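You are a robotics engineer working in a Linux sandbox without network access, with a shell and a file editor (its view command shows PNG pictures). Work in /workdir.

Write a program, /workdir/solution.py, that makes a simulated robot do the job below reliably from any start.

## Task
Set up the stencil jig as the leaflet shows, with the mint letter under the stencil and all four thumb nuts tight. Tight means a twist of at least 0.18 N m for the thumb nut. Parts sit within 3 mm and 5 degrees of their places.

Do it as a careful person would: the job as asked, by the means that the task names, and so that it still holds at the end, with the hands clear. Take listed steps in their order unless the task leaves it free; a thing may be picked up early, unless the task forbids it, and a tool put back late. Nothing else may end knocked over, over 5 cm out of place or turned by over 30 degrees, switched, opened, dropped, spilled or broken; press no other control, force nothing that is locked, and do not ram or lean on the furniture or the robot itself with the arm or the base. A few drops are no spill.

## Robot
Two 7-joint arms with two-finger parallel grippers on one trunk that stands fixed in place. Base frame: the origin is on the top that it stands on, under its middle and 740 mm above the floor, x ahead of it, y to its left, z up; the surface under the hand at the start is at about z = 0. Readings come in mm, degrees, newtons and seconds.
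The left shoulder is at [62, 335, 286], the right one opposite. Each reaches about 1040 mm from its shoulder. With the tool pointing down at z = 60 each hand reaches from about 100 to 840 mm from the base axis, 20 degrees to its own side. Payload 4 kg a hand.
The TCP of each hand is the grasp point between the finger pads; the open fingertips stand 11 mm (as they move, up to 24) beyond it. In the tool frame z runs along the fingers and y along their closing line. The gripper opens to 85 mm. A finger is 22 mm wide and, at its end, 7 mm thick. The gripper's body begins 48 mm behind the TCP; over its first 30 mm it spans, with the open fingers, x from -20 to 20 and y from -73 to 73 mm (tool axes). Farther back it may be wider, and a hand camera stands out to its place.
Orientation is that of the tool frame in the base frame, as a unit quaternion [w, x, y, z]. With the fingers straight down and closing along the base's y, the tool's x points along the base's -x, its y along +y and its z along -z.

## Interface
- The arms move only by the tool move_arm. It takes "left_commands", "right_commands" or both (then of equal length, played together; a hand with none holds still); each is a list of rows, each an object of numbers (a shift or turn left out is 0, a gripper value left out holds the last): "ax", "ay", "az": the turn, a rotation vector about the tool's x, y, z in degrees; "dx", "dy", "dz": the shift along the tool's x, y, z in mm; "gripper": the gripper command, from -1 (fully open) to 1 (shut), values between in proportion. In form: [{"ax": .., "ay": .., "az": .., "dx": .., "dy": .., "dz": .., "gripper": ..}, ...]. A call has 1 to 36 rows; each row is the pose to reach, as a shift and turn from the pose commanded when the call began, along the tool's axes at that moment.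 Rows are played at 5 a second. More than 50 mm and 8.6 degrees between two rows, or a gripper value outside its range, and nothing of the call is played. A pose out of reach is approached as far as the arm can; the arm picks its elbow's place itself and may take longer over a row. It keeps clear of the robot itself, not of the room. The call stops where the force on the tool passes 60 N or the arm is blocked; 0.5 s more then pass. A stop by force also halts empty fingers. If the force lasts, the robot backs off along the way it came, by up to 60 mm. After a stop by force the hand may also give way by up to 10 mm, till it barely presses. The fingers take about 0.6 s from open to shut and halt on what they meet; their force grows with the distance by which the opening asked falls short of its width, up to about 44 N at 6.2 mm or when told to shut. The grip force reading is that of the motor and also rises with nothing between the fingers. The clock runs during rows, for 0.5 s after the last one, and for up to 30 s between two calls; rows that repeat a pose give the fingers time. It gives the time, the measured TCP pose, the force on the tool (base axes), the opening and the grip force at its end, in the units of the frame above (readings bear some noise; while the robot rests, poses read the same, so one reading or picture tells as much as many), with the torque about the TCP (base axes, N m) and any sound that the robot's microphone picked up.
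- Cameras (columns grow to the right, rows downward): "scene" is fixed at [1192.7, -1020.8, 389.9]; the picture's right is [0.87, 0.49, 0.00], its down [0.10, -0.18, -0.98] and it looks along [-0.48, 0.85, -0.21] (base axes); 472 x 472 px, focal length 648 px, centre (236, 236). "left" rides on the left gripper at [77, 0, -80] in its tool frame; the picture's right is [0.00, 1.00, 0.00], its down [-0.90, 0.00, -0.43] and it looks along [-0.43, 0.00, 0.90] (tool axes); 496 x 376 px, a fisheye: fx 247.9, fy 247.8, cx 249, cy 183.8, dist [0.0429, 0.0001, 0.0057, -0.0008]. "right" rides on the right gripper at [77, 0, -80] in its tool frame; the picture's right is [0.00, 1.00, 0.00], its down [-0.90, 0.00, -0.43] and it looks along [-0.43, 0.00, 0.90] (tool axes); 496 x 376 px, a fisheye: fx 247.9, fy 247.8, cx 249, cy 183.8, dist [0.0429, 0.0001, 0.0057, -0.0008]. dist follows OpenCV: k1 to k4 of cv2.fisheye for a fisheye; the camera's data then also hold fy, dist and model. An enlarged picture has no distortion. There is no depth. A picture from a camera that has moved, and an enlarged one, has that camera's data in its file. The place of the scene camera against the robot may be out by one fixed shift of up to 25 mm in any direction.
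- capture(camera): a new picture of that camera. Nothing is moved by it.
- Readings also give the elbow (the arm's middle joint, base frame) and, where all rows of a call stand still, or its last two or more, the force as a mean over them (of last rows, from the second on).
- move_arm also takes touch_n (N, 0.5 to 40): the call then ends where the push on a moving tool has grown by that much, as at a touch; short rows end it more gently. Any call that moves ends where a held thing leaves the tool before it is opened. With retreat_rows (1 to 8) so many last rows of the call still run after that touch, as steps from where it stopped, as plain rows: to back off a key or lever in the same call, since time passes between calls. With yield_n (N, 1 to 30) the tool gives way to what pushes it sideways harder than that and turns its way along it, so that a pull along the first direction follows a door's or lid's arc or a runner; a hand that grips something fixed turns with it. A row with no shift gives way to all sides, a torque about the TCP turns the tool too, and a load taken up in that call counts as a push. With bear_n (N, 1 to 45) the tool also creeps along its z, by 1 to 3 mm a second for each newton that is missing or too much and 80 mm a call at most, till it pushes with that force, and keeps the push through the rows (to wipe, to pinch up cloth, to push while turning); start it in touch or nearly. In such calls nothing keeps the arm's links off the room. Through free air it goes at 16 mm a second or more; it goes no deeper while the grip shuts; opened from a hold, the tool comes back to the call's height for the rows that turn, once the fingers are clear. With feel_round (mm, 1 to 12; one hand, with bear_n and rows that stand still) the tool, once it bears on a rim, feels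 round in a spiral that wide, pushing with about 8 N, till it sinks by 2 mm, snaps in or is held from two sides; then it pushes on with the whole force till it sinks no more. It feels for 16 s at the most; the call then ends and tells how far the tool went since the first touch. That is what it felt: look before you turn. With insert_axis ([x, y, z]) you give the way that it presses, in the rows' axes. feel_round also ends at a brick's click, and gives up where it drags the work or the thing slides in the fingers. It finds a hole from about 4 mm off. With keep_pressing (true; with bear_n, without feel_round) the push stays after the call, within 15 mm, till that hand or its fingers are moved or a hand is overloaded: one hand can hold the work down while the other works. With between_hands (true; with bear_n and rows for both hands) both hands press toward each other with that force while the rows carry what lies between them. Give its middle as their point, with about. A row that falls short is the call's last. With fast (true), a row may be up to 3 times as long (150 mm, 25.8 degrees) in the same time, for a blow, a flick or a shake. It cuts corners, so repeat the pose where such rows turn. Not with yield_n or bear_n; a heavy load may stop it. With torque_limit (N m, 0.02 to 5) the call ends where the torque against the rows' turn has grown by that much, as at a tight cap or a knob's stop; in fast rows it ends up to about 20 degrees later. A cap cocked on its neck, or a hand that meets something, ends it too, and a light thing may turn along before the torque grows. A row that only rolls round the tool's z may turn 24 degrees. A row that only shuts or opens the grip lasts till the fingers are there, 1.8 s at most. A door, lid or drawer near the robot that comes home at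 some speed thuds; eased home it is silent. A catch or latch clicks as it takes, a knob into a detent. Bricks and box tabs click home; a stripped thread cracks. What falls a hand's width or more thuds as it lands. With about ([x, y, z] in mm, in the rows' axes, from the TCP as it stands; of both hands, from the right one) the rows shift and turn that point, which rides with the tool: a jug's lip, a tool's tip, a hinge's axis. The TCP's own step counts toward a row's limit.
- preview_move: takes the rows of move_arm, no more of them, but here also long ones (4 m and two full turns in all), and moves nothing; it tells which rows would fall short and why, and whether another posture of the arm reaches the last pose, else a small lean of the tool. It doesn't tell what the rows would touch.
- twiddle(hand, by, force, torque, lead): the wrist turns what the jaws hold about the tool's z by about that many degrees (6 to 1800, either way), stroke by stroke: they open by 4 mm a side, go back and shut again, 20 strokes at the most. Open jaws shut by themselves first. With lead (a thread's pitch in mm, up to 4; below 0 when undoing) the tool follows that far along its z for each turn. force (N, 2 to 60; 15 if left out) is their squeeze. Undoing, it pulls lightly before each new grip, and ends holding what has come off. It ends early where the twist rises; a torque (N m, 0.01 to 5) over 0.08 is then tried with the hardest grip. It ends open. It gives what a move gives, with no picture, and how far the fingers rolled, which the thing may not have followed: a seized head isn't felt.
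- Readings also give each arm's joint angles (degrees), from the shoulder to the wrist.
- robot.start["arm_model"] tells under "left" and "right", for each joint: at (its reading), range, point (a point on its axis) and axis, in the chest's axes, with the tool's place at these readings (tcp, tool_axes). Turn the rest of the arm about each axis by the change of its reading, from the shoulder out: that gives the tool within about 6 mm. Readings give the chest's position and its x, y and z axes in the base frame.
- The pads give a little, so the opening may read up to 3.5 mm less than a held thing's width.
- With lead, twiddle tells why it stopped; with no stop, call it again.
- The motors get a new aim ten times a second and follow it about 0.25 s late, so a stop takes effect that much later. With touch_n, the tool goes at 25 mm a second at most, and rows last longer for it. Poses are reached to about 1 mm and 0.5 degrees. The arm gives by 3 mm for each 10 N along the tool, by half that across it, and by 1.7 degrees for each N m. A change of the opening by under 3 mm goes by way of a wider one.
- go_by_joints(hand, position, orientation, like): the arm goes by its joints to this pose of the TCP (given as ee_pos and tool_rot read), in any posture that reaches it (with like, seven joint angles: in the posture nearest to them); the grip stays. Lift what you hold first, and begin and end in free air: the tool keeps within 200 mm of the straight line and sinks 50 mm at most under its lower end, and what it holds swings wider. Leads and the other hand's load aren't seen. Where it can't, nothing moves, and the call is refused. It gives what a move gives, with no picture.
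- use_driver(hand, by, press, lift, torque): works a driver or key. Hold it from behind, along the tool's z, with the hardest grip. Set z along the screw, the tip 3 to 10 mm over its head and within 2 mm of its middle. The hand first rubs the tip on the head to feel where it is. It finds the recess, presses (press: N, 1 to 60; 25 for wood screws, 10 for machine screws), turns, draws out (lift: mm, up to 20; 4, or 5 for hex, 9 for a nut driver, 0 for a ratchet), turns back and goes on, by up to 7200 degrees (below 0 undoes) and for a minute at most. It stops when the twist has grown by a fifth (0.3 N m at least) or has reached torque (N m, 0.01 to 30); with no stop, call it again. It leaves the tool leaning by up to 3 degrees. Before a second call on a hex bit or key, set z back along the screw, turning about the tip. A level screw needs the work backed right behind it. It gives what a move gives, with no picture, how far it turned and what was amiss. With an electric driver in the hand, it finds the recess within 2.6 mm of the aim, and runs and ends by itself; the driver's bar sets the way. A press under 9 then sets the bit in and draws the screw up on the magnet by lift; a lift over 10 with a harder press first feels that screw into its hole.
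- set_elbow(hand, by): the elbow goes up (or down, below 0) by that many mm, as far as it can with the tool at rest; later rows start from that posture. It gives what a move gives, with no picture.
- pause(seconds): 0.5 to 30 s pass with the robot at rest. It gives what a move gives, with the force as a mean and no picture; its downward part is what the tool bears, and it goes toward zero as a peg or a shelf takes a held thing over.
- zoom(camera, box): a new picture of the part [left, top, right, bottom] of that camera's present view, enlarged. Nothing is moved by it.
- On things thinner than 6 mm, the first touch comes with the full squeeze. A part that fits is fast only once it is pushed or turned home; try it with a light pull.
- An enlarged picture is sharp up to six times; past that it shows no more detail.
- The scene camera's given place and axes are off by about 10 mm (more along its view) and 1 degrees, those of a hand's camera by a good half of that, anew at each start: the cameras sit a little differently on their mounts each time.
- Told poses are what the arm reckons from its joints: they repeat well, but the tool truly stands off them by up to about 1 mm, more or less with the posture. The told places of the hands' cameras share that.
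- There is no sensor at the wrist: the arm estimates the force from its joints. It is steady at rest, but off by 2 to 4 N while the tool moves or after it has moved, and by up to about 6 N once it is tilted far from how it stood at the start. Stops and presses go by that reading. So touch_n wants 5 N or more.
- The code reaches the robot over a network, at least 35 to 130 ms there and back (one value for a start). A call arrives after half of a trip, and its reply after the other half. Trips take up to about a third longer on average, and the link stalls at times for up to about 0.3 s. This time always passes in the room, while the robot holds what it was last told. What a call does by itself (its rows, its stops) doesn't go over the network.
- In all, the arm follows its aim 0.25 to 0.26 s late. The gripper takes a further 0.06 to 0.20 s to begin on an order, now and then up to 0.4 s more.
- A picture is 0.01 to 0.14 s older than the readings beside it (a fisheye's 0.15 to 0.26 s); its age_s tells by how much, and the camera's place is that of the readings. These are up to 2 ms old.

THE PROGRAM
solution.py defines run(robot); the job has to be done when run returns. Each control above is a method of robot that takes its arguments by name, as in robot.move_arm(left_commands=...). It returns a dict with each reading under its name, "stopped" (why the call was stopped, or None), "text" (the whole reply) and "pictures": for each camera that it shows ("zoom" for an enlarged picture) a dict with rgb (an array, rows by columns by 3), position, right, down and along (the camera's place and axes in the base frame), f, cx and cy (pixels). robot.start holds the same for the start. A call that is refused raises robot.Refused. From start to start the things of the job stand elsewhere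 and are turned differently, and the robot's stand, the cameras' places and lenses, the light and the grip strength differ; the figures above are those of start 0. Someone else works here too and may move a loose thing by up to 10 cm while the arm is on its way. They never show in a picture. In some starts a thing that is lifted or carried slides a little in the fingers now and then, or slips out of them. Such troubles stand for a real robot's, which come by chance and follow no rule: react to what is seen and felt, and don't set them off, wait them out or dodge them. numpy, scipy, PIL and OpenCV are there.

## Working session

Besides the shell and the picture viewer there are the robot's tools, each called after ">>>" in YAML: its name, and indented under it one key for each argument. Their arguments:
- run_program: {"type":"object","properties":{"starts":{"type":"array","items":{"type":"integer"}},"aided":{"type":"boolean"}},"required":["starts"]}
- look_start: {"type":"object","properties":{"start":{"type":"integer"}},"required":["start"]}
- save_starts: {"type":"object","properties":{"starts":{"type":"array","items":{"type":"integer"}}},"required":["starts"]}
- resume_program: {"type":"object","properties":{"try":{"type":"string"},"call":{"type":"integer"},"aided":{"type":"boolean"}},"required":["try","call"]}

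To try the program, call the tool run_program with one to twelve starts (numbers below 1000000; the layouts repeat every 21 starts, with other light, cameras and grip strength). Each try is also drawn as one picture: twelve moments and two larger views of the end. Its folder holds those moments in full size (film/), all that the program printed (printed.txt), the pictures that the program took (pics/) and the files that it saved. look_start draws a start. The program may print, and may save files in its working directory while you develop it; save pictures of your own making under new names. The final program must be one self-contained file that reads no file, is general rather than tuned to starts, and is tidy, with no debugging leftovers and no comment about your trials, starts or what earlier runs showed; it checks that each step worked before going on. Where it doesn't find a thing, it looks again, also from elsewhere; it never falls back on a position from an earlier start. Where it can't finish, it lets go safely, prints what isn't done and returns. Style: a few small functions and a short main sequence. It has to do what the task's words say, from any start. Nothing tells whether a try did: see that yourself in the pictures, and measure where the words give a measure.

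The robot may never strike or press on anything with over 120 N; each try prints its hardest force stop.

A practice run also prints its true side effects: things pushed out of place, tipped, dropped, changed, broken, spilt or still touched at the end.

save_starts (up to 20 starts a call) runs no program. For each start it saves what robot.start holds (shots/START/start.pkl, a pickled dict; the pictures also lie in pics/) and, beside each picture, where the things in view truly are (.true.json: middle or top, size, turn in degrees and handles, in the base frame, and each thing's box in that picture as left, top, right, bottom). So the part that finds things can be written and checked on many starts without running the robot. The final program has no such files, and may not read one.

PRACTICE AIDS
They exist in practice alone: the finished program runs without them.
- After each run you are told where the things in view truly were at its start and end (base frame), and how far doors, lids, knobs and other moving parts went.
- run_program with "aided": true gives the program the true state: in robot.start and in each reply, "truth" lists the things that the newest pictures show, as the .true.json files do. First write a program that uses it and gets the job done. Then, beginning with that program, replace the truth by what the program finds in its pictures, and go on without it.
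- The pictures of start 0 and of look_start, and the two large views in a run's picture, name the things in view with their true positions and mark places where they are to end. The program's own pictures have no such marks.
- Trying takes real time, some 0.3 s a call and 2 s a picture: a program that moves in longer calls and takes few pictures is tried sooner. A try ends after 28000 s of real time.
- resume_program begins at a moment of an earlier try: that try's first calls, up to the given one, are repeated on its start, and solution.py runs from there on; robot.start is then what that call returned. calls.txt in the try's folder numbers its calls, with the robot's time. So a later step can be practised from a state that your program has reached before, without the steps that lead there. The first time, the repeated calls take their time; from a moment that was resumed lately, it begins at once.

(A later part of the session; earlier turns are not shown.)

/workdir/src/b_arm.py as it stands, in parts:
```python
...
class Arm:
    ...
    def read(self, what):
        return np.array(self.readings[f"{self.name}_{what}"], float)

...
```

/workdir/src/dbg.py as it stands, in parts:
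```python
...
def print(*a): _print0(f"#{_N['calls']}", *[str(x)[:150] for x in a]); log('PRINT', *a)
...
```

```bash
cd /workdir; ls; ls src; wc -l src/*.py; cat src/b_arm.py
```

```text
base.py
c1.py
col.py
lg.py
m1.py
m2.py
mont.py
n1.py
n2.py
occ.py
old
pics
rep.py
runs
shots
show.py
solution.py
src
start0
stats.py
t1.py
t2.py
t3.py
t4.py
t5.py
t6.py
v
vis0.py
why.py
a_vision.py
b_arm.py
c_job.py
dbg.py
x1.py
x2.py
x3.py
x3h.py
x4.py
x5.py
x6.py
x7.py
x8.py
xr.py
  439 src/a_vision.py
   84 src/b_arm.py
  482 src/c_job.py
   63 src/dbg.py
   79 src/x1.py
   13 src/x2.py
   15 src/x3.py
    9 src/x3h.py
    1 src/x4.py
   25 src/x5.py
   15 src/x6.py
   26 src/x7.py
   18 src/x8.py
   21 src/xr.py
 1290 total


# ---------------------------------------------------------------- an arm

class Arm:
    """One arm with its hand and camera, moved by poses in the base frame."""

    def __init__(self, robot, name, readings):
        self.robot, self.name, self.readings = robot, name, readings
        self.side = 1 if name == "left" else -1
        self.aim = self.tool      # the commanded pose, from which rows count
        self.mount = np.eye(4)
        self.held = None          # the pose of the part that it holds, in the tool frame

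    def read(self, what):
        return np.array(self.readings[f"{self.name}_{what}"], float)

    @property
    def tool(self):
        m = pose(*self.read("ee_pos"))
        m[:3, :3] = Rotation.from_quat(np.roll(self.read("tool_rot"), -1)).as_matrix()
        return m

    @property
    def gap(self):
        return float(self.read("finger_gap"))

    def stretch(self, tool):
        """How far the wrist is from the shoulder with the tool at this pose."""
        return norm(apply(tool, (0, 0, -310)) - (60, 330 * self.side, 286))

    def ask(self, control, **arguments):
        try:
            return getattr(self.robot, control)(**arguments)
        except self.robot.Refused as refusal:
            self.aim = self.tool
            raise Failure(f"{control} was refused: {refusal}") from refusal

    def call(self, control, **arguments):
        reply = self.ask(control, **arguments)
        self.readings.update(reply)
        miss = numbers(inv(self.aim) @ self.tool)
        self.aim = self.aim @ pose(*np.where(abs(miss) > 1.5, miss, miss / 4))
        return reply

    def play(self, rows, **options):
        return self.call("move_arm", **{f"{self.name}_commands": rows}, **options)

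    def move(self, *goals, step=40.0, settle=0, gap=None, **options):
        """Goes through the goals on straight lines; gives the reason if it didn't get there."""
        poses = [self.aim]
        for goal in goals:
            start = poses[-1]
            change = numbers(inv(start) @ goal)
            count = int(max(norm(change[:3]) / step, norm(change[3:]) / 8)) + 1
            poses += [start @ pose(*change * (k + 1) / count) for k in range(count)]
        poses = poses[1:] + poses[-1:] * settle
        while poses:
            batch, poses = poses[:36], poses[36:]
            changes = [numbers(inv(self.aim) @ goal).tolist() for goal in batch]
            rows = [dict(zip(("dx", "dy", "dz", "ax", "ay", "az"), change)) for change in changes]
            if gap is not None:
                rows[0]["gripper"] = 1 - 2 * float(gap) / 85
            self.aim = batch[-1]
            reply = self.play(rows, **options)
            if reply["stopped"] or "out of reach" in reply["text"]:
                return reply["stopped"] or "at the end of its reach"
        return None

    def set_gap(self, gap):
        self.play([{"gripper": 1 - 2 * float(gap) / 85}])

    def look(self):
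        picture = self.ask("capture", camera=self.name)["pictures"][self.name]
        return View(picture, self.tool, self.gap, self.mount)

    def look_closer(self, view, points, margin=20):
        """An enlarged view of these points, which the given view shows."""
        pixels = view.project(points)
        size = view.rgb.shape[1::-1]
        low = np.clip(pixels.min(axis=0) - margin, 0, np.subtract(size, 40))
        high = np.clip(pixels.max(axis=0) + margin, low + 40, size)
        reply = self.ask("zoom", camera=self.name, box=[int(value) for value in (*low, *high)])
        return View(reply["pictures"]["zoom"], self.tool, self.gap, self.mount)
```

```bash
cd /workdir; sed -n 1,420p src/c_job.py
```

```text
# ---------------------------------------------------------------- getting about

LANE = 430        # x from which on a hand passes the leaflet safely


def go(arm, *goals, **options):
    stopped = arm.move(*goals, **options)
    if stopped:
        raise Failure(f"the {arm.name} arm was {stopped}")


def within_reach(arm, tool):
    """Leans the tool forward till the wrist is clear of the shoulder."""
    while arm.stretch(tool) < 245:
        tool = pose(z=0.2) @ leaning(tool, *tool[1, :2])
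    return tool


def travel(arm, goal, lowest=130, **options):
    """Goes up while coming upright, across along the lane, and down to the goal."""
    x, y, z = arm.aim[:3, 3]
    path = [within_reach(arm, pointing_down(x, y, max(z, lowest), heading(arm.aim))),
            at_height(goal, max(goal[2, 3], lowest))]
    if abs(goal[1, 3] - y) > 50:
        path[1:1] = [pose(x=LANE - end[0, 3]) @ end for end in path if end[0, 3] < LANE]
    go(arm, *path, goal, settle=1, **options)


def get_ready(arm):
    """Brings the arm out to its side, elbow up and camera away from the leaflet."""
    go(arm, at_height(arm.aim, 380))
    arm.aim = pointing_down(LANE, arm.side * 380, 380)
    arm.call("go_by_joints", hand=arm.name, position=arm.aim[:3, 3].tolist(),
             orientation=[0, 1, 0, 0], like=[0, 10, 0, 80, 0, 90, 0])


def park(arm):
    spot = pointing_down(480, arm.side * 460, 290)
    if norm(numbers(inv(spot) @ arm.aim)) > 10:
        travel(arm, spot)


@dataclass(eq=False)
class Step:
    part: Part
    place: np.ndarray     # in the jig's frame


STEPS = ([Step(STOP, pose(x, 0, 16, rz=90)) for x in (72, -72)] + [Step(LETTER, pose(z=18))]
         + [Step(RAIL, pose(0, y, 18)) for y in (-61, 61)] + [Step(FRAME, pose(z=31))]
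         + [Step(NUT, pose(*STUDS[k], 50)) for k in (3, 1, 0, 2)])


@dataclass
class Job:
    arm: Arm                  # the one at work
    idle: Arm
    done: list
    jig: np.ndarray = None
    home: np.ndarray = None   # a tool pose at which the present part can be set down
    setbacks: int = 0         # this and the following count within the present step
    blocked_grips: int = 0
    turned: float = 0.0

    def use(self, side):
        """Gives the arm on this side, with the other one out of its way."""
        if side != self.arm.side:
            park(self.arm)
            self.arm, self.idle = self.idle, self.arm
        return self.arm

    def to_do(self):
        return [step for step in STEPS if step not in self.done]


# ---------------------------------------------------------------- finding things

MOUNT_LEEWAY = (10, 10, 10, 1, 1, 1)
LOOKOUTS = ((480, 300, 290, 0), (400, 300, 340, 0), (560, 130, 220, 0), (460, 330, 240, 60))


def find_jig(arm):
    for x, y, turn in ((500, 0, 0), (520, 120, -20), (470, -110, 20)):
        travel(arm, pointing_down(x, arm.side * y, 290, turn))
        view = arm.look()
        for jig in detect(JIG, [view], 0, FREE, (12,)):
            if jig[0, 3] > LANE - 100:
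                return pose(*jig[:2, 3], JIG.height, rz=heading(jig)), view
    raise Failure("the jig can't be found")


def calibrate(job, side):
    """Works out the true mount of a hand's camera, and the jig's pose, from views of the jig."""
    arm = job.use(side)
    jig, view = find_jig(arm)
    views = [view]
    for y, z, turn in ((-70, 190, 0), (0, 135, -85), (0, 115, 0), (0, 135, 85), (100, 195, 0)):
        arm.move(jig @ pointing_down(0, y * side, z, turn * side), settle=1)
        views.append(arm.look())
    for reach in (20, 3):
        jig, support = fit(JIG, views, jig, reach=reach, mount_leeway=MOUNT_LEEWAY)
    if support < 0.7:
        raise Failure(f"the {arm.name} camera's views of the jig don't agree")
    arm.mount, job.jig = view.mount, jig


def follow_jig(job, views, leeway, *covers):
    """Measures the jig anew, by those of its edges that no part hides."""
    for view in views:
        view.covers = [(step.part, job.jig @ step.place) for step in job.done] + list(covers)
    jig, support = fit(JIG, views, job.jig, leeway, 5)
    for view in views:
        view.covers = []
    if support < 0.55:
        raise Failure("the jig is not where it was")
    job.jig = jig


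def in_line(view, placed, other):
    """Whether the camera sees two poses in the same direction."""
    sight, offset = (m[:3, 3] - view.camera[:3, 3] for m in (placed, other))
    return norm(np.cross(sight, offset)) < 18 * norm(sight)


def is_installed(job, part, view, placed):
    return any(step.part is part and in_line(view, placed, job.jig @ step.place) for step in job.done)


def lies_on_table(part, placed):
    return placed[2, 3] < part.height + 4


def hints(job, part, view):
    """Rough poses of all that may be such a part, however it lies; those by the jig first."""
    if part is NUT:
        found = [guess for guess in candidates(NUT, view, 35) if has_its_colours(NUT, view, guess)]
    else:
        found = [placed for shape in shapes(part) for floor in FLOORS
                 for placed in detect(shape, [view], floor, ASKEW, (16, 6))]
    wood, kept = face_colour(JIG, view, job.jig), []
    for placed in found:
        on_leaflet = placed[0, 3] < LANE - 110 and (part is NUT or abs(placed[1, 3]) < 200)
        if not (on_leaflet or tint_gap(face_colour(part, view, placed), wood) < 0.035
                or is_installed(job, part, view, placed)
                or any(in_line(view, placed, other) for other in kept)):
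            kept.append(placed)
    return sorted(kept, key=lambda placed: norm((placed - job.jig)[:2, 3]))


def examine(job, part, hint):
    """Takes two close looks at a part that may have fallen; gives its shape and pose, or None."""
    arm, near, views = job.use(handier_side(job, hint)), hint[:3, 3], []
    for x in (45, -15):
        spot = pointing_down(near[0] + x, near[1], 165, heading(facing(arm, hint)))
        travel(arm, pose(x=min(0, 690 - arm.stretch(spot))) @ within_reach(arm, spot), gap=50)
        view = arm.look()
        views.append(arm.look_closer(view, [near], 60) if part is NUT else view)
    found = fit_fallen_nut(views, near) if part is NUT else fit_fallen(part, views, near)
    return None if not found or is_installed(job, part, view, found[1]) else found


def lookouts(job):
    """Views of the table from one place after another, the first from over the jig."""
    first = job.arm.side
    travel(job.arm, pointing_down(500, job.jig[1, 3] + first * 30, 290))
    view = job.arm.look()
    follow_jig(job, [view], LYING)
    yield view
    for x, y, z, turn in LOOKOUTS:
        for side in (first, -first):
            travel(job.use(side), pointing_down(x, job.jig[1, 3] + side * y, z, side * turn))
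            yield job.arm.look()


def search(job, step):
    """Looks for the loose part for this step; gives its shape as it lies, and its pose."""
    part = step.part
    for view in lookouts(job):
        if job.setbacks:
            found = filter(None, (examine(job, part, hint) for hint in hints(job, part, view)))
        else:
            lying = sorted(detect(part, [view]), key=lambda placed: -step.place[1, 3] * placed[1, 3])
            found = [(part, placed) for placed in lying if not overlaps(JIG, job.jig, placed[:3, 3])
                     and not is_installed(job, part, view, placed)]
        for shape, placed in found:
            return shape, placed
    raise Failure(f"no loose {part.name} can be found")


def inspect(job, part, expected, leeway, reach):
    """Measures the part, and the jig along with it, from where the hand is."""
    arm = job.arm
    view = arm.look()
    points = apply(expected, part.points)
    x, y, _ = apply(inv(arm.tool), points).T
    views = [view, arm.look_closer(view, points[(x > -45) & (abs(y) < 50)])]
    placed, support = fit(part, views, expected, leeway, reach)
    if support < part.evidence:
        raise Failure(f"the {part.name} is not where it should be")
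    follow_jig(job, views, (2, 2, 0, 0, 0, 0.7), (part, placed))
    return placed


# ---------------------------------------------------------------- taking a part

def handier_side(job, *poses):
    """The side whose arm reaches all these poses with the least stretch."""
    tools = [pointing_down(*m[:2, 3], 120) for m in poses]
    return min((job.arm, job.idle), key=lambda arm: max(560, *map(arm.stretch, tools))).side


def facing(arm, placed):
    """Of the two equal poses of a part, the one that turns the camera to the arm's own side."""
    outward = np.clip(arm.side * placed[1, 3] / 5, 20, 40)
    return placed if abs(arm.side * heading(placed) - outward) <= 90 else placed @ pose(rz=180)


def grip_on(job, part):
    """The tool's pose in the part's frame; it shifts along when the fingers were blocked."""
    x, y = {RAIL: (-10, 0), FRAME: (15, 62 * job.arm.side)}.get(part, (0, 0))
    if not part.collar:
        x += (0, 0, 0.3, -0.3)[job.blocked_grips % 4] * np.max(part.outline)
    return pointing_down(x, y, part.spare - part.height + fingertip(part.width))


def grasp(job, part, placed):
    """The tool's pose for taking a part: upright, or leaning the way that a nut is tipped."""
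    tool = placed @ grip_on(job, part)
    lean = np.degrees(np.arctan(tool[2, 0] / tool[2, 2])) - np.clip(part.tipped[1], -20, 20)
    return within_reach(job.arm, leaning(tool, ry=lean))


def drag_clear(job, part, placed):
    """Slides a part away from the jig under the fingertips, and back from what it may meet."""
    arm = job.arm
    on_top = pose(z=part.height - part.spare) @ grasp(job, part, placed)
    away = -np.sign(apply(inv(on_top), job.jig[:3, 3])[1])
    go(arm, pose(z=20) @ on_top)
    arm.set_gap(5)
    arm.move(pose(z=-3) @ on_top, step=2, touch_n=6)
    arm.move(arm.aim @ pose(y=away * 36), arm.aim @ pose(y=away * 18), step=4, bear_n=7)


def reach_round(job, part, placed):
    """Brings the open fingers down round the part, looking on the way; gives the part's pose."""
    arm, views = job.arm, []
    flat = lies_on_table(part, placed)
    if flat:
        placed = pose(*placed[:2, 3], part.height, rz=heading(placed))
    room = 6 if job.blocked_grips else 12
    travel(arm, grasp(job, part, placed) @ pose(z=-100), gap=part.width + room)
    for reach, height in ((12, 25), (4, 0)):
        if not part.tipped[1]:
            views = [arm.look()] + ([] if flat else views)
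            placed, support = fit(part, views, placed,
                                  LYING if flat else FREE if part is NUT else ASKEW, reach)
            if support < part.evidence:
                raise Failure(f"the {part.name} is no longer where it was")
        goal = grasp(job, part, placed) @ pose(z=-height)
        arm.move(goal, settle=1, touch_n=10)
        if arm.tool[2, 3] - goal[2, 3] > part.height - part.spare - 5:
            if flat and job.blocked_grips:
                drag_clear(job, part, placed)
            job.blocked_grips += 1
            raise Failure(f"the fingers don't get round the {part.name}")
    return placed


def pick(job, part, placed):
    arm = job.arm
    if part is NUT:
        placed = placed @ pose(rz=arm.side * (0, 0, 60, -45)[job.blocked_grips % 4])
    placed = reach_round(job, part, placed if part.collar else facing(arm, placed))
    arm.set_gap(0)
    if abs(arm.gap - part.width) > 4:
        arm.set_gap(part.width + 12)
        raise Failure(f"the grip missed the {part.name}")
    grip = grip_on(job, part)
    squared = pose(*numbers(inv(arm.tool) @ placed @ grip) * (1, 0, 1, 0, 1, 0))
    arm.held = squared @ inv(grip) @ pose(0, 0, 0, *part.tipped)
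    if part.collar:
        job.home = pointing_down(480, job.jig[1, 3] + arm.side * 260, 26, -arm.side * 50)
    elif job.home is None or lies_on_table(part, placed) and not any(part.tipped):
        job.home = arm.aim


def check_grip(arm, part):
    if arm.gap < part.width - 5:
        raise Failure(f"the {part.name} has slipped out")
    if -arm.held[2, 2] < np.cos(np.radians({NUT: 5, STOP: 18}.get(part, 9))):
        raise Failure(f"the {part.name} is askew in the fingers")


def resting_pose(job):
    """The tool's pose for setting the held part down, leaning so that the part comes to lie flat."""
    arm = job.arm
    lean = (150 - numbers(arm.held @ pose(rx=180))[3:5]) % 360 - 150
    rx, ry = np.clip(lean, (-50, -35), (50, 70))
    options = leaning(job.home, rx, ry), leaning(job.home, -rx, ry)
    return max(options, key=lambda tool: (260 < arm.stretch(tool) < 715,
                                          norm(apply(tool, (0, 0, -100)) - job.jig[:3, 3])))


def put_back(job):
    """Frees the hand: what it holds goes back on the table, unless that is a nut on its thread."""
    arm = job.arm
    if arm.read("grip_force") < 8:
        return
    if arm.gap > 8 and not job.turned:
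        goal = resting_pose(job)
        travel(arm, pose(z=70) @ job.home, 160, step=25)
        go(arm, pose(z=60) @ goal, settle=1)
        arm.move(goal, step=2, touch_n=8)
    arm.set_gap(arm.gap + 10)
    arm.move(arm.aim @ pose(z=-30), step=10)


# ---------------------------------------------------------------- placing a part

IN_HAND = (5, 1.5, 3, 1, 4, 1.5)
NUDGES = ((0, 0), (0, 0), (1.3, 0), (-1.3, 0), (0, 1.3), (0, -1.3))


def misfit(part, placed, goal):
    """The largest sideways miss at the foot of the part's holes, or else of its outline."""
    points = np.pad(np.array(part.holes or part.outline), ((0, 0), (0, 1))) - [0, 0, part.height]
    return norm((apply(placed, points) - apply(goal, points))[:, :2], axis=1).max()


def line_up(job, part, spot):
    """Brings the held part to this spot over the jig."""
    arm = job.arm
    for tolerance in np.arange(0.5, 1.5, 0.13):
        placed = inspect(job, part, arm.tool @ arm.held, IN_HAND, 10)
        arm.held, goal = inv(arm.tool) @ placed, job.jig @ spot
        check_grip(arm, part)
        if misfit(part, placed, goal) < tolerance and abs(placed[2, 3] - goal[2, 3]) < 2.5:
            return
        tool = goal @ inv(arm.held)
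        go(arm, pose(z=5) @ tool, tool, step=15, settle=1)
    raise Failure(f"the {part.name} doesn't line up")


def lower(job, place, step):
    """Lowers the held part till it rests; gives how far it then is above its place."""
    def above():
        return (inv(job.jig @ place) @ job.arm.tool @ job.arm.held)[2, 3]

    job.arm.move(pose(z=-above() - 2) @ job.arm.aim, step=step, touch_n=9)
    return above()


def sets_down(job, place):
    return lower(job, place, 3) < 2.5


def finds_thread(job, place):
    """A nut that is on its stud sinks 2 mm deeper than one that rests on the stud's tip."""
    arm, centred = job.arm, job.arm.aim
    go(arm, centred @ pose(y=4.5))
    on_tip = lower(job, place, 1.5)
    go(arm, centred @ pose(y=4.5), centred @ pose(z=-4), centred, settle=1)
    return on_tip - lower(job, place, 1.5) > 1.1


def put(job, part, place):
    """Carries the held part over the jig and lowers it; gives whether it went into its place."""
    arm = job.arm
    check_grip(arm, part)
    over = job.jig @ at_height(place, STUD_HEIGHT + 22 + part.height) @ inv(arm.held)
    travel(arm, over, over[2, 3] + 2.5 * tilt(arm.aim), step=25)
    check_grip(arm, part)
    entry = {STOP: PIN_HEIGHT, LETTER: STOP.height}.get(part, STUD_HEIGHT)
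    for nudge in NUDGES:
        line_up(job, part, pose(*nudge) @ at_height(place, entry + 4 + part.height))
        lined_up = arm.aim
        seated = (finds_thread if part is NUT else sets_down)(job, place)
        check_grip(arm, part)
        if seated:
            return True
        go(arm, lined_up, step=8, settle=1)
    return False


def check(job, part, place):
    """Lifts the open hand off the part and sees that it is in its place."""
    go(job.arm, pose(z=45) @ job.arm.aim, step=20, settle=1)
    placed = inspect(job, part, job.jig @ place, (2, 2, 2, 1, 1, 1), 5)
    goal = job.jig @ place
    if misfit(part, placed, goal) > (1.6 if part is LETTER else 2.6) or (placed - goal)[2, 3] > 3.5:
        raise Failure(f"the {part.name} is off its place")


# ---------------------------------------------------------------- the thumb nuts

THREAD = 1800     # a nut turns at least so far before it meets the frame


def nut_grip(job, place):
    return pointing_down(*apply(job.jig @ place @ grip_on(job, NUT), (0, 0, -2)))


def turn_nut(job, place, by, torque):
    """Gives whether the fingers met this torque."""
    arm = job.arm
    reply = arm.call("twiddle", hand=arm.name, by=by, torque=torque, lead=1.0)
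    job.turned += reply["fingers rolled"]
    if "nothing" in str(reply["stopped"]):
        job.turned = 0
        raise Failure("the thumb nut has left its stud")
    go(arm, pointing_down(*arm.tool[:2, 3], nut_grip(job, place)[2, 3]))
    return "rose" in str(reply["stopped"])


def tighten(job, place):
    if not any(turn_nut(job, place, 810, 0.25) and job.turned > THREAD for _ in range(6)):
        raise Failure("the thumb nut doesn't get tight")
    for _ in range(2):
```

```bash
cd /workdir; sed -n 421,900p src/c_job.py; cat src/dbg.py
```

```text
        turn_nut(job, place, 60, 0.4)


def return_to_nut(job, place):
    """Brings the fingers back round a nut that is on its thread, and so must not be lifted."""
    travel(job.arm, pose(z=40) @ nut_grip(job, place), gap=NUT.width + 12)
    go(job.arm, nut_grip(job, place), touch_n=10)


# ---------------------------------------------------------------- the job

def fetch(job, step):
    """Finds the step's part, takes it with the handier arm and puts it in its place."""
    shape, placed = search(job, step)
    home = placed if job.home is None else job.home
    arm = job.use(handier_side(job, placed, job.jig @ step.place if step.part is NUT else home))
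    pick(job, shape, placed)
    if not put(job, shape, facing(arm, step.place)):
        if step.part is RAIL:     # the letter lies loose, and may have been pushed in the way
            job.done = [earlier for earlier in job.done if earlier.part is not LETTER]
        raise Failure(f"the {step.part.name} doesn't go down into its place")


def do_next_step(job):
    step = job.to_do()[0]
    if job.setbacks:
        job.jig = find_jig(job.arm)[0]
    if job.turned:
        return_to_nut(job, step.place)
    else:
        fetch(job, step)
    if step.part is NUT:
        tighten(job, step.place)
    else:
        job.arm.set_gap(step.part.width + 9)
    check(job, step.part, facing(job.arm, step.place))
    job.done.append(step)


def persist(job, task, *arguments):
    """Does the task, freeing the hand and trying anew after a setback; gives whether it worked."""
    for job.setbacks in range(9):
        try:
            put_back(job)
            task(*arguments)
            job.home, job.blocked_grips, job.turned = None, 0, 0
            return True
        except Failure as trouble:
            print(f"Setback: {trouble}.")
    return False


def run(robot):
    readings = dict(robot.start)
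    job = Job(Arm(robot, "right", readings), Arm(robot, "left", readings), [])
    going = (all(persist(job, get_ready, arm) for arm in (job.idle, job.arm))
             and all(persist(job, calibrate, job, side) for side in (-1, 1)))
    for _ in range(2 * len(STEPS)):
        going = going and job.to_do() and persist(job, do_next_step, job)
    persist(job, park, job.arm)
    if job.to_do():
        print("Not done:", ", ".join(step.part.name for step in job.to_do()))


import pickle, time as _time, sys as _sys
np.set_printoptions(suppress=True, precision=2, linewidth=200)
_log = open('log.txt', 'w')
_N = {'calls': 0, 'pics': 0}
def log(*a): print(*a, file=_log); _log.flush()
def sv(v): return '[' + ' '.join(f'{x:.2f}'.rstrip('0').rstrip('.') for x in v) + ']'
def sp(m): return sv(numbers(m))
def st(m):
    e = Rotation.from_matrix((m @ pose(rx=180))[:3, :3]).as_euler('zyx', degrees=True)[::-1]
    return sv(np.r_[m[:3, 3], e].round(1))
def _who():
    f = _sys._getframe(2); n = []
    while f and len(n) < 2:
        if f.f_code.co_name not in ('play', 'go', 'move', 'call', '_call', '<listcomp>', '_fit', '_detect'): n.append(f.f_code.co_name)
        f = f.f_back
    return '<'.join(n)
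_call0 = Arm.call
def _call(self, control, **a):
    r = _call0(self, control, **a); _N['calls'] += 1
    extra = [l for l in r['text'].split('\n') if not l.startswith(('left_', 'right_', 'chest', 't:', 'left joints allow', 'right joints allow'))]
    extra = [e.replace("; the commanded pose now lies on the row's line, as far along as the tool got", '').replace('the force on the tool changed by as much as was asked', 'TOUCH') for e in extra]
    opts = {k: v for k, v in a.items() if not k.endswith('commands') and k != 'hand'}
    log(f"#{_N['calls']} t{r.get('t')} {self.name[0]} {_who()}", st(self.tool), 'F', sv(self.read('wrist_force')), 'T', sv(self.read('torque')), 'gap', self.gap, float(self.read('grip_force')), opts or '', extra or '')
    return r
Arm.call = _call
_init0 = View.__init__
def _init(self, picture, tool, gap, mount):
    _init0(self, picture, tool, gap, mount); _N['calls'] += 1; self.n = _N['calls']
    pickle.dump((picture, tool, gap, mount), open(f'v{self.n:03d}.pk', 'wb'))
View.__init__ = _init
_fit0 = fit
_fits = open('fits.pk', 'wb')
def _fit(part, views, guess, *a, **k):
    p, s = _fit0(part, views, guess, *a, **k)
    if _sys._getframe(1).f_code.co_name not in ('detect', '<listcomp>', '<genexpr>', 'fit_fallen'):
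        log('    fit', part.name, _who(), [v.n for v in views], sp(p), 'd', sp(inv(guess) @ p), round(float(s), 2))
        pickle.dump((part.name, [v.n for v in views], guess, p, a, k), _fits); _fits.flush()
    return p, s
fit = _fit
_detect0 = detect
def _detect(part, view, *a, **k):
    F = _detect0(part, view, *a, **k)
    if F or not a: log('    detect', part.name, [v.n for v in view], a[:1], [sp(f) for f in F])
    return F
detect = _detect
_print0 = print
def log(*a): _print0(*a, file=_log); _log.flush()
def print(*a): _print0(f"#{_N['calls']}", *[str(x)[:150] for x in a]); log('PRINT', *a)
_insp0 = inspect
def inspect(job, part, expected, leeway, reach):
    p = _insp0(job, part, expected, leeway, reach)
    f = _sys._getframe(1)
    if f.f_code.co_name == 'check':
        g = job.jig @ f.f_locals['place']
        log('  RESULT', part.name, sp(inv(g) @ p), misfit(part, p, g))
    return p
_ex0 = examine
def examine(job, part, hint):
    r = _ex0(job, part, hint)
    log('PRINT EXAMINE', part.name, sv(hint[:3, 3].round()), '->', r and (sv(r[0].tipped), sp(r[1])))
    return r
```

```bash
cd /workdir; cat src/a_vision.py; cat rep.py
```

```text
"""Sets up the stencil jig: end stops, letter, side rails, stencil frame, thumb nuts.

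Lengths are in mm, angles in degrees, poses are 4 x 4 matrices in the base frame.
A part's own frame lies in the middle of its top face, with x along its long side.
"""
from dataclasses import dataclass, replace

import cv2
import numpy as np
from scipy.ndimage import gaussian_filter1d, maximum_filter
from scipy.optimize import least_squares
from scipy.spatial.transform import Rotation

inv = np.linalg.inv
norm = np.linalg.norm


class Failure(Exception):
    """A step that could not be done."""


# ---------------------------------------------------------------- poses

def pose(x=0.0, y=0.0, z=0.0, rx=0.0, ry=0.0, rz=0.0):
    m = np.eye(4)
    m[:3, :3] = Rotation.from_rotvec(np.radians([rx, ry, rz])).as_matrix()
    m[:3, 3] = x, y, z
    return m


def numbers(m):
    """The shift and the rotation vector of a pose."""
    return np.r_[m[:3, 3], np.degrees(Rotation.from_matrix(m[:3, :3]).as_rotvec())]


def apply(m, points):
    return np.asarray(points, float) @ m[:3, :3].T + m[:3, 3]


def heading(m):
    return np.degrees(np.arctan2(m[1, 0], m[0, 0]))


def tilt(m):
    return np.degrees(np.arccos(min(abs(m[2, 2]), 1)))


def at_height(m, z):
    return pose(z=z - m[2, 3]) @ m


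def leaning(tool, rx=0.0, ry=0.0):
    """A tool pose, turned about the fingertips."""
    return tool @ pose(z=20, rx=rx, ry=ry) @ pose(z=-20)


def pointing_down(x, y, z, turn=0.0):
    """A tool pose; with no turn the hand's camera is on the side away from the robot."""
    return pose(x, y, z, rz=turn) @ pose(rx=180)


# ---------------------------------------------------------------- the parts

def box(x, y):
    return [(x, y), (-x, y), (-x, -y), (x, -y)]


def circle(radius, centre=(0, 0), sides=16):
    angles = np.arange(sides) * 2 * np.pi / sides
    return np.c_[np.cos(angles), np.sin(angles)] * radius + centre


def along_outline(corners, spacing):
    """Points on a closed outline, each followed by its outward normal."""
    corners = np.array(corners, float)
    rows = []
    for a, b in zip(corners, np.roll(corners, -1, axis=0)):
        length = norm(b - a)
        count = int(np.clip(length / spacing, 1, 30))
        for share in (np.arange(count) + 1) / (count + 1):
            rows.append([*(a + (b - a) * share), 0, (b - a)[1] / length, (a - b)[0] / length, 0])
    return np.array(rows)


@dataclass(eq=False)
class Part:
    name: str
    outline: list
    height: float
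    contrast: tuple       # weights of red, green and blue that set it off from its background
    hues: tuple
    saturations: tuple
    width: float = 50.0   # between the fingers
    holes: tuple = ()
    bore: float = 3.5
    window: tuple = ()
    collar: float = 0.0   # height of a narrower piece under it
    chamfer: float = 0.0
    roughness: float = 0.2
    evidence: float = 0.7  # the share of its edges that must be seen
    spare: float = 3.0    # height of the fingertips over its foot
    tipped: tuple = (0, 0)  # how far it has fallen over, about x and y

    def __post_init__(self):
        edges = [along_outline(self.outline, 2.5)]
        self.outer = len(edges[0])
        self.face = np.vstack([edges[0][:, :3] - self.width * share * edges[0][:, 3:]
                               for share in (0.2, 0.4)])
        if self.chamfer:
            edges.append(edges[0] - self.chamfer * np.pad(edges[0][:, 3:], ((0, 0), (0, 3))))
            edges[0][:, 2] = -self.chamfer
        if self.window:
            edges.append(along_outline(self.window[::-1], 5))
        edges += [along_outline(circle(self.bore, hole)[::-1], 5) for hole in self.holes]
        self.points, self.normals = np.hsplit(np.vstack(edges), 2)


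STUDS = box(80, 61)
STUD_HEIGHT = 39
PIN_HEIGHT = 14
HALF_LETTER = [(60, -45), (60, 45), (37, 45), (37, 20), (-37, 20), (-37, 45)]

JIG = Part("jig", box(109.8, 119.8), 26, (1, 0, -0.5), (20, 70), (0.08, 0.7))
STOP = Part("end stop", box(36, 11), 16, (-1, 0, 1), (180, 240), (0.18, 1), 22,
            ((22, 0), (-22, 0)), 4.5)
LETTER = Part("letter", HALF_LETTER + [(-x, -y) for x, y in HALF_LETTER], 18,
              (-1, 2, -0.7), (95, 185), (0.06, 1), 40)
RAIL = Part("side rail", box(95, 15), 18, (1, 0, -1), (8, 45), (0.3, 1), 30, ((80, 0), (-80, 0)))
FRAME = Part("stencil frame", box(95, 76), 13, (0, 0, 1), (-60, 300), (0, 0.25), 28,
             STUDS, window=box(64, 48))
NUT = Part("thumb nut", circle(13.6, sides=60), 19, (1, -2, 1), (-15, 14), (0.3, 1), 27.5,
           collar=6, chamfer=2, roughness=0.6, evidence=0.55)
NUT_BODY = np.array([(*point, z) for radius, z in ((11.7, 6.5), (13.8, 4.5), (13.8, -6.5), (8, -12.5))
                     for point in circle(radius, sides=24)])


def shapes(part):
    """The ways in which a fallen part may look from above: a bar may stand on its side."""
    on_its_side = replace(part, outline=box(np.max(part.outline), part.height / 2), height=part.width,
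                          width=part.height, holes=(), spare=part.width - 8, tipped=(90, 0))
    return [part, on_its_side] if part in (STOP, RAIL) else [part]


# ---------------------------------------------------------------- seeing

def fingertip(gap):
    """How far the fingertips stand beyond the TCP at this opening."""
    return np.sqrt(57 ** 2 - (gap / 2 - 6) ** 2) - 32.7


class View:
    """A picture from a hand's camera; mount is the correction to that camera's told pose."""

    def __init__(self, picture, tool, gap, mount):
        self.picture, self.tool, self.gap, self.mount = picture, tool, gap, mount
        self.rgb = np.asarray(picture["rgb"], np.float32)
        axes = np.c_[picture["right"], picture["down"], picture["along"]]
        self.told = pose(*picture["position"])
        self.told[:3, :3] = Rotation.from_matrix(axes).as_matrix()
        self.covers = []    # parts, with their poses, that hide what lies behind them

    @property
    def camera(self):
        return self.told @ self.mount

    def project(self, points):
        lens = self.picture
        local = apply(inv(self.camera), points)
        if "dist" in lens:
            radius = norm(local[..., :2], axis=-1) + 1e-9
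            angle = np.arctan2(radius, local[..., 2])
            scale = angle * np.polyval([*lens["dist"][::-1], 1], angle ** 2) / radius
        else:
            scale = 1 / np.maximum(local[..., 2], 1)
        focal = [lens["f"], lens.get("fy", lens["f"])]
        return local[..., :2] * scale[..., None] * focal + [lens["cx"] - 0.5, lens["cy"] - 0.5]

    def colours(self, pixels):
        grid = np.float32(pixels).reshape(len(pixels), -1, 2)
        found = cv2.remap(self.rgb, grid, None, cv2.INTER_LINEAR, borderMode=cv2.BORDER_REPLICATE)
        return found.reshape(*pixels.shape[:-1], 3)

    def shows(self, points):
        """Which points lie in the picture and are hidden neither by the hand nor by a cover."""
        pixels = self.project(points)
        inside = ((pixels > 4) & (pixels < np.array(self.rgb.shape[1::-1]) - 5)).all(axis=1)
        eye = self.camera[:3, 3]
        rays = points - eye
        for part, placed in self.covers:
            start, ends = apply(inv(placed), eye), apply(inv(placed), points)
            for level in (0, -part.height):
                crossing = start + (ends - start) * (level - start[2]) / (ends[:, 2:] - start[2])
                inside &= (abs(crossing[:, :2]) > np.max(part.outline, axis=0) + 2).any(axis=1)
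        lengths = norm(rays, axis=1, keepdims=True)
        shares = np.minimum(np.arange(55, 160, 3) / lengths, 1)
        x, y, z = apply(inv(self.tool), eye + rays[:, None] * shares[..., None]).T
        beside, tip = abs(y) - self.gap / 2, fingertip(self.gap)
        spread = 5 + (self.gap / 2 - 6) * np.clip((z + 77) / 50, 0, 1)
        finger = (abs(x) < 11.5) & (beside > 1) & (beside < 14) & (z < tip)
        links = (abs(x) < 18) & (abs(y) > spread) & (z < tip - 41)
        body = (abs(x) < 20) & (z < -48)
        return inside & ~((finger | links | body) & (beside < 26)).any(axis=0)


def feet(part, view, placed):
    """The part's edge points, moved down to the foot of each side that faces the camera."""
    eye = apply(inv(placed), view.camera[:3, 3])
    facing = ((eye - part.points) * part.normals).sum(axis=1) > 0
    facing[part.outer:] = False
    return part.points - np.outer(facing, [0, 0, part.height - part.collar - part.chamfer])


def face_colour(part, view, placed):
    points = apply(placed, part.face)
    shown = view.shows(points)
    return np.median(view.colours(view.project(points[shown] if shown.any() else points)), axis=0)


def tint_gap(colours, colour):
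    a, b = colours + 8, colour + 8
    return norm(a / a.sum(axis=-1, keepdims=True) - b / b.sum(), axis=-1)


def likeness(colours, colour):
    shade = np.log((colours + 8).sum(axis=-1) / (colour + 8).sum())
    shade /= np.where(shade > 0, 0.35, 0.8)
    return np.exp(-(tint_gap(colours, colour) / 0.11) ** 2 - shade ** 2)


class Edges:
    """The likely true edges on lines across a part's expected edges in one view."""

    def __init__(self, part, view, placed, reach):
        shown = view.shows(apply(placed, part.points))
        shown[0] |= not shown.any()
        self.view, self.points = view, part.points[shown]
        normals = part.normals[shown]
        self.pixels, ahead, outward, foot = (
            view.project(apply(placed, points))
            for points in (self.points, self.points + np.cross(normals, [0, 0, 0.1]),
                           self.points + normals, feet(part, view, placed)[shown]))
        along = (ahead - self.pixels) / norm(ahead - self.pixels, axis=1, keepdims=True)
        across = along[:, ::-1] * [-1, 1]
        scale = ((outward - self.pixels) * across).sum(axis=1)
        self.across, self.scale = across * np.sign(scale)[:, None], abs(scale)

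        limit = np.clip(self.scale * reach, 3, 120)[:, None]
        steps = np.arange(-limit.max() - 5, limit.max() + 5, 0.5)
        lines = [start[:, None] + self.across[:, None] * steps[:, None]
                 for start in (self.pixels, foot)]
        profiles = np.array([sum(view.colours(line + along[:, None] * k) for k in (-1, 0, 1)) / 3
                             for line in lines])
        slopes = 2 * norm(gaussian_filter1d(profiles, 1.6, axis=2, order=1), axis=3)
        slope = np.sqrt(slopes + 1).mean(axis=0) ** 2 - 1
        before, after = np.roll(slope, 1, axis=1), np.roll(slope, -1, axis=1)
        alike = likeness(profiles, face_colour(part, view, placed))
        merit = (slope >= before) * (slope > after) * (abs(steps) <= limit) * slope / (slope + 6)
        merit *= np.roll(alike[0], 5, axis=1) * (1 - 0.6 * np.roll(alike[1], -5, axis=1))
        offset = steps + (0.25 * (before - after) / (before - 2 * slope + after - 1e-6)).clip(-1, 1)
        best = np.argsort(-merit, axis=1)[:, :4]
        self.offsets = np.take_along_axis(offset, best, axis=1)
        self.merits = np.take_along_axis(merit * (merit > 0.12), best, axis=1)

    def shift(self, placed):
        """How far the expected edges move along their lines with the part at this pose."""
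        pixels = self.view.project(apply(placed, self.points))
        return ((pixels - self.pixels) * self.across).sum(axis=1)


def best_values(trials, slopes, offsets, merits, widths):
    """Draws each trial to the edges near it; gives the best one and the edges that agree."""
    for width in widths:
        misses = (offsets - (trials @ slopes.T)[..., None]) / width[:, None]
        nearness = merits * np.exp(-0.5 * misses ** 2)
        chosen = nearness.argmax(axis=2)
        targets = offsets[np.arange(len(offsets)), chosen]
        weighted = slopes.T * (nearness.max(axis=2) / np.maximum(width, 2) ** 2)[:, None]
        normal = weighted @ slopes + np.eye(trials.shape[1])
        trials = np.linalg.solve(normal, weighted @ targets[..., None])[..., 0]
    best = np.argmax(nearness.max(axis=2).sum(axis=1) - 0.5 * (trials ** 2).sum(axis=1))
    return trials[best], ((abs(misses[best]) < 1.5) & (merits > 0)).any(axis=1)


LYING = (6, 6, 0, 0, 0, 4)
FREE = (6, 6, 6, 2, 2, 4)
ASKEW = (6, 6, 8, 12, 12, 6)
FLOORS = (4, 26, 44, 60)    # heights at which a fallen part may lie


def fit(part, views, guess, leeway=LYING, reach=8.0, mount_leeway=(0,) * 6):
    """Fits the part's edges to the views; gives its pose and the share of edges that agree.

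    With a mount_leeway, the views' common mount is corrected as well.
    """
    leeway = np.r_[leeway, mount_leeway] * ((np.arange(12) != 5) | (part is not NUT))
    units = np.diag(leeway)[leeway > 0]
    mount = views[0].mount

    def unpack(values):
        change = values @ units
        for view in views:
            view.mount = mount @ pose(*change[6:])
        return guess @ pose(*change[:6])

    values = np.zeros(len(units))
    scatter = np.random.default_rng(0).normal(size=(80, len(units))) * np.linspace(0, 1, 80)[:, None]
    for distance, tries, narrowing in ((reach, 80, (0.4, 0.3, 0.2, 0.12, 0.08, 0.05)),
                                       (2, 1, (0.4, 0.3, 0.2, 0.1)), (1.2, 1, (0, 0, 0))):
        edges = [Edges(part, view, unpack(values), distance) for view in views]
        slopes = np.array([np.concatenate([edge.shift(unpack(values + step)) for edge in edges])
                           for step in np.eye(len(units)) / 100]).T * 100
        offsets = np.vstack([edge.offsets for edge in edges]) + (slopes @ values)[:, None]
        merits = np.vstack([edge.merits for edge in edges])
        scale = np.concatenate([edge.scale for edge in edges])
        widths = [np.maximum(scale * max(distance * share, part.roughness), 1) for share in narrowing]
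        values, agreeing = best_values(values + scatter[:tries], slopes, offsets, merits, widths)
    return unpack(values), agreeing.sum() / max(len(agreeing), 0.3 * len(part.points))


def candidates(part, view, top):
    """Poses at which the picture, seen as a plane at this height, has the part's outline."""
    radius = norm(part.points, axis=1).max()
    cell = max(radius / 32, 2.0)
    xs, ys = np.arange(150, 800, cell), view.camera[1, 3] + np.arange(-450, 450, cell)
    plane = np.stack([*np.meshgrid(xs, ys), np.full((len(ys), len(xs)), top)], axis=-1)
    image = view.colours(view.project(plane)) @ np.float32(part.contrast)
    image = cv2.GaussianBlur(image, (0, 0), 1.0)
    slopes = np.gradient(image)[::-1]
    slopes = slopes / (np.hypot(*slopes) + 4)
    half = int(radius / cell) + 2
    turns = [0] if part is NUT else np.arange(-90, 90, 90 / half)
    best, best_turn = np.zeros_like(image), np.zeros_like(image)
    for turn in turns:
        spots = np.rint(apply(pose(rz=turn), part.points[:part.outer]) / cell).astype(int) + half
        kernel = np.zeros((2 * half + 1, 2 * half + 1, 3), np.float32)
        np.add.at(kernel, (spots[:, 1], spots[:, 0]), apply(pose(rz=turn), part.normals[:part.outer]))
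        score = -sum(cv2.filter2D(slopes[k], -1, kernel[..., k]) for k in (0, 1)) / part.outer
        best_turn[score > best] = turn
        best = np.maximum(best, score)
    peaks = np.argwhere((best == maximum_filter(best, 9)) & (best > 0.3))
    peaks = sorted(peaks, key=lambda peak: -best[tuple(peak)])
    return [pose(xs[column], ys[row], top, rz=best_turn[row, column]) for row, column in peaks]


def colour_mask(part, rgb):
    hue, saturation, value = cv2.split(cv2.cvtColor(np.float32(rgb) / 255, cv2.COLOR_RGB2HSV))
    return (((hue - part.hues[0]) % 360 <= part.hues[1] - part.hues[0]) & (value > 0.25)
            & (part.saturations[0] <= saturation) & (saturation <= part.saturations[1]))


def has_its_colours(part, view, placed):
    return colour_mask(part, [[face_colour(part, view, placed)]]).item()


def has_its_holes(part, view, placed):
    if part.window or not part.holes:
        return True
    centres = apply(placed, [(*hole, 0) for hole in part.holes])
    inside = view.colours(view.project(centres))[view.shows(centres)]
    return (inside.sum(axis=1) < 0.8 * face_colour(part, view, placed).sum()).all()


def on_paper(part, view, placed):
    """Whether it is a drawing on the leaflet: all round it is pale, as the table never is."""
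    ring = apply(placed, (part.points + 7 * part.normals)[:part.outer])
    paleness = view.colours(view.project(ring)).min(axis=1)
    return np.median(paleness) > 0.8 * face_colour(part, view, placed).max()


def overlaps(part, placed, point, margin=0.0):
    local = apply(inv(placed), point)
    return cv2.pointPolygonTest(np.float32(part.outline), tuple(local[:2]), True) > -margin


def detect(part, views, floor=0.0, leeway=LYING, reaches=(6,)):
    """All such parts that lie at about this height in the views, the surest first."""
    view, found = views[0], []
    likely = [guess for guess in candidates(part, view, floor + part.height)[:60]
              if has_its_colours(part, view, guess) and (floor or not on_paper(part, view, guess))]
    for placed in likely[:10]:
        if any(overlaps(part, other, placed[:3, 3]) for other in found):
            continue
        for reach in reaches:
            placed, support = fit(part, views, placed, leeway, reach)
        shown = view.shows(apply(placed, part.points)).mean()
        if support > part.evidence + 0.1 and shown > 0.7 and has_its_holes(part, view, placed):
            found.append(placed)
    return found


def fit_fallen(part, views, near):
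    """How a fallen part lies near this point: its shape as seen from above, and its pose."""
    options = [(shape, *fit(shape, views, placed, ASKEW, 4))
               for shape in shapes(part) for floor in FLOORS
               for placed in detect(shape, views, floor, ASKEW, (16, 6))
               if overlaps(shape, placed, near, 30)]
    return max(options, key=lambda option: option[2])[:2] if options else None


def silhouette(view, near):
    """The pixels of the nut-coloured patch that is nearest to this point."""
    mask = np.uint8(colour_mask(NUT, cv2.GaussianBlur(view.rgb, (0, 0), 1.5)))
    mask = cv2.dilate(cv2.erode(mask, np.ones((7, 7))), np.ones((5, 5)))
    _, labels, sizes, centres = cv2.connectedComponentsWithStats(mask)
    patches = [k for k in range(1, len(sizes)) if sizes[k, cv2.CC_STAT_AREA] > 1000]
    nearest = min(patches, key=lambda k: norm(centres[k] - view.project(near)), default=0)
    return np.argwhere(labels == nearest)[:, ::-1]


def fit_silhouettes(views, near):
    """The pose of the nut's body that matches its silhouettes in enlarged views, or None."""
    directions = circle(1, sides=24).T
    extents = np.array([(silhouette(view, near) @ directions).max(axis=0) for view in views])

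    def misses(values):
        body = apply(pose(*values), NUT_BODY)
        expected = np.array([(view.project(body) @ directions).max(axis=0) for view in views])
        return ((expected - extents) * NUT.width / 2 / extents.mean(axis=1)[:, None]).ravel()

    best = min((least_squares(misses, [*near, *turn], loss="soft_l1", f_scale=0.3, max_nfev=30)
                for angle in (20, 80) for turn in circle(angle, sides=6)), key=lambda r: r.cost)
    return pose(*best.x) if np.median(abs(best.fun)) < 0.6 else None


def fit_fallen_nut(views, near):
    """Like fit_fallen; the shape stands upright where the nut is, and tells how that is tipped."""
    body = fit_silhouettes(views, near)
    if body is None:
        return None
    x, y, z = body[:3, 2]
    lean, turn = np.degrees([np.arccos(z) * np.sign(x), np.arctan(y / x)])
    if tilt(body) < 25:
        face = np.pad(np.vstack([circle(radius) for radius in range(1, 8)]), ((0, 0), (0, 1)))
        shades = views[-1].colours(views[-1].project(face + body[:3, 3] + (0, 0, 8))).sum(axis=1)
        bore_up = np.percentile(shades, 4) < 0.8 * np.median(shades)
        lean, turn = 180 * bore_up, 0
    top = body[2, 3] + apply(pose(ry=lean), NUT_BODY)[:, 2].min() + NUT.height
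    shape = replace(NUT, spare=6, tipped=(0, lean)) if lean else NUT
    return shape, pose(*body[:2, 3], top, rz=turn)
import sys,glob,re
for d in sorted(glob.glob('/workdir/runs/'+sys.argv[1]+'*')):
    L=open(d+'/log.txt').read().split('\n');print(d.split('/')[-1]);o=[]
    g=[float(m.group(1)) for l in L if 'set_gap<pick' in l for m in [re.search(r'gap \S+ (\S+)',l)]]
    print('  grip',max(g or [0]),'lineups',sum('line_up<put' in l and l.startswith('#') for l in L),'lowers',sum('lower<' in l and l.startswith('#') for l in L))
    n=0;zs=[]
    for l in L:
        if l.startswith('#'): n=l.split()[0]
        if 'lower<finds' in l: zs.append(float(re.search(r'\[\S+ \S+ (\S+)',l).group(1)))
        if 'lower<finds' in l and len(zs)%2==0: o.append(f'dz{zs[-2]-zs[-1]:.1f}')
        if 'rolled' in l: o.append(re.search(r'rolled: (-?\d+)',l).group(1)+('*' if 'rose' in l else '!' if 'stopped' in l else ''))
        if 'RESULT' in l: o.append('%s:%.1f/%s'%(re.search(r'(\w+) \[',l).group(1),float(l.split()[-1]),re.search(r'\[\S+ \S+ (\S+)',l).group(1)))
        if 'heard' in l: o.append(n+re.search(r"heard[^']*",l).group(0))
        if 'PRINT' in l: o.append('\n    '+n+' '+l[6:230])
    print('  ',' '.join(o))
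```

```bash
cd /workdir; cat src/a_vision.py src/b_arm.py src/c_job.py src/dbg.py > solution.py; python3 -c "import ast;ast.parse(open('solution.py').read())"; python3 -c "
for n in range(105,147): print(n, n%21, end=' | ')"
```

```text
105 0 | 106 1 | 107 2 | 108 3 | 109 4 | 110 5 | 111 6 | 112 7 | 113 8 | 114 9 | 115 10 | 116 11 | 117 12 | 118 13 | 119 14 | 120 15 | 121 16 | 122 17 | 123 18 | 124 19 | 125 20 | 126 0 | 127 1 | 128 2 | 129 3 | 130 4 | 131 5 | 132 6 | 133 7 | 134 8 | 135 9 | 136 10 | 137 11 | 138 12 | 139 13 | 140 14 | 141 15 | 142 16 | 143 17 | 144 18 | 145 19 | 146 20 | 
```

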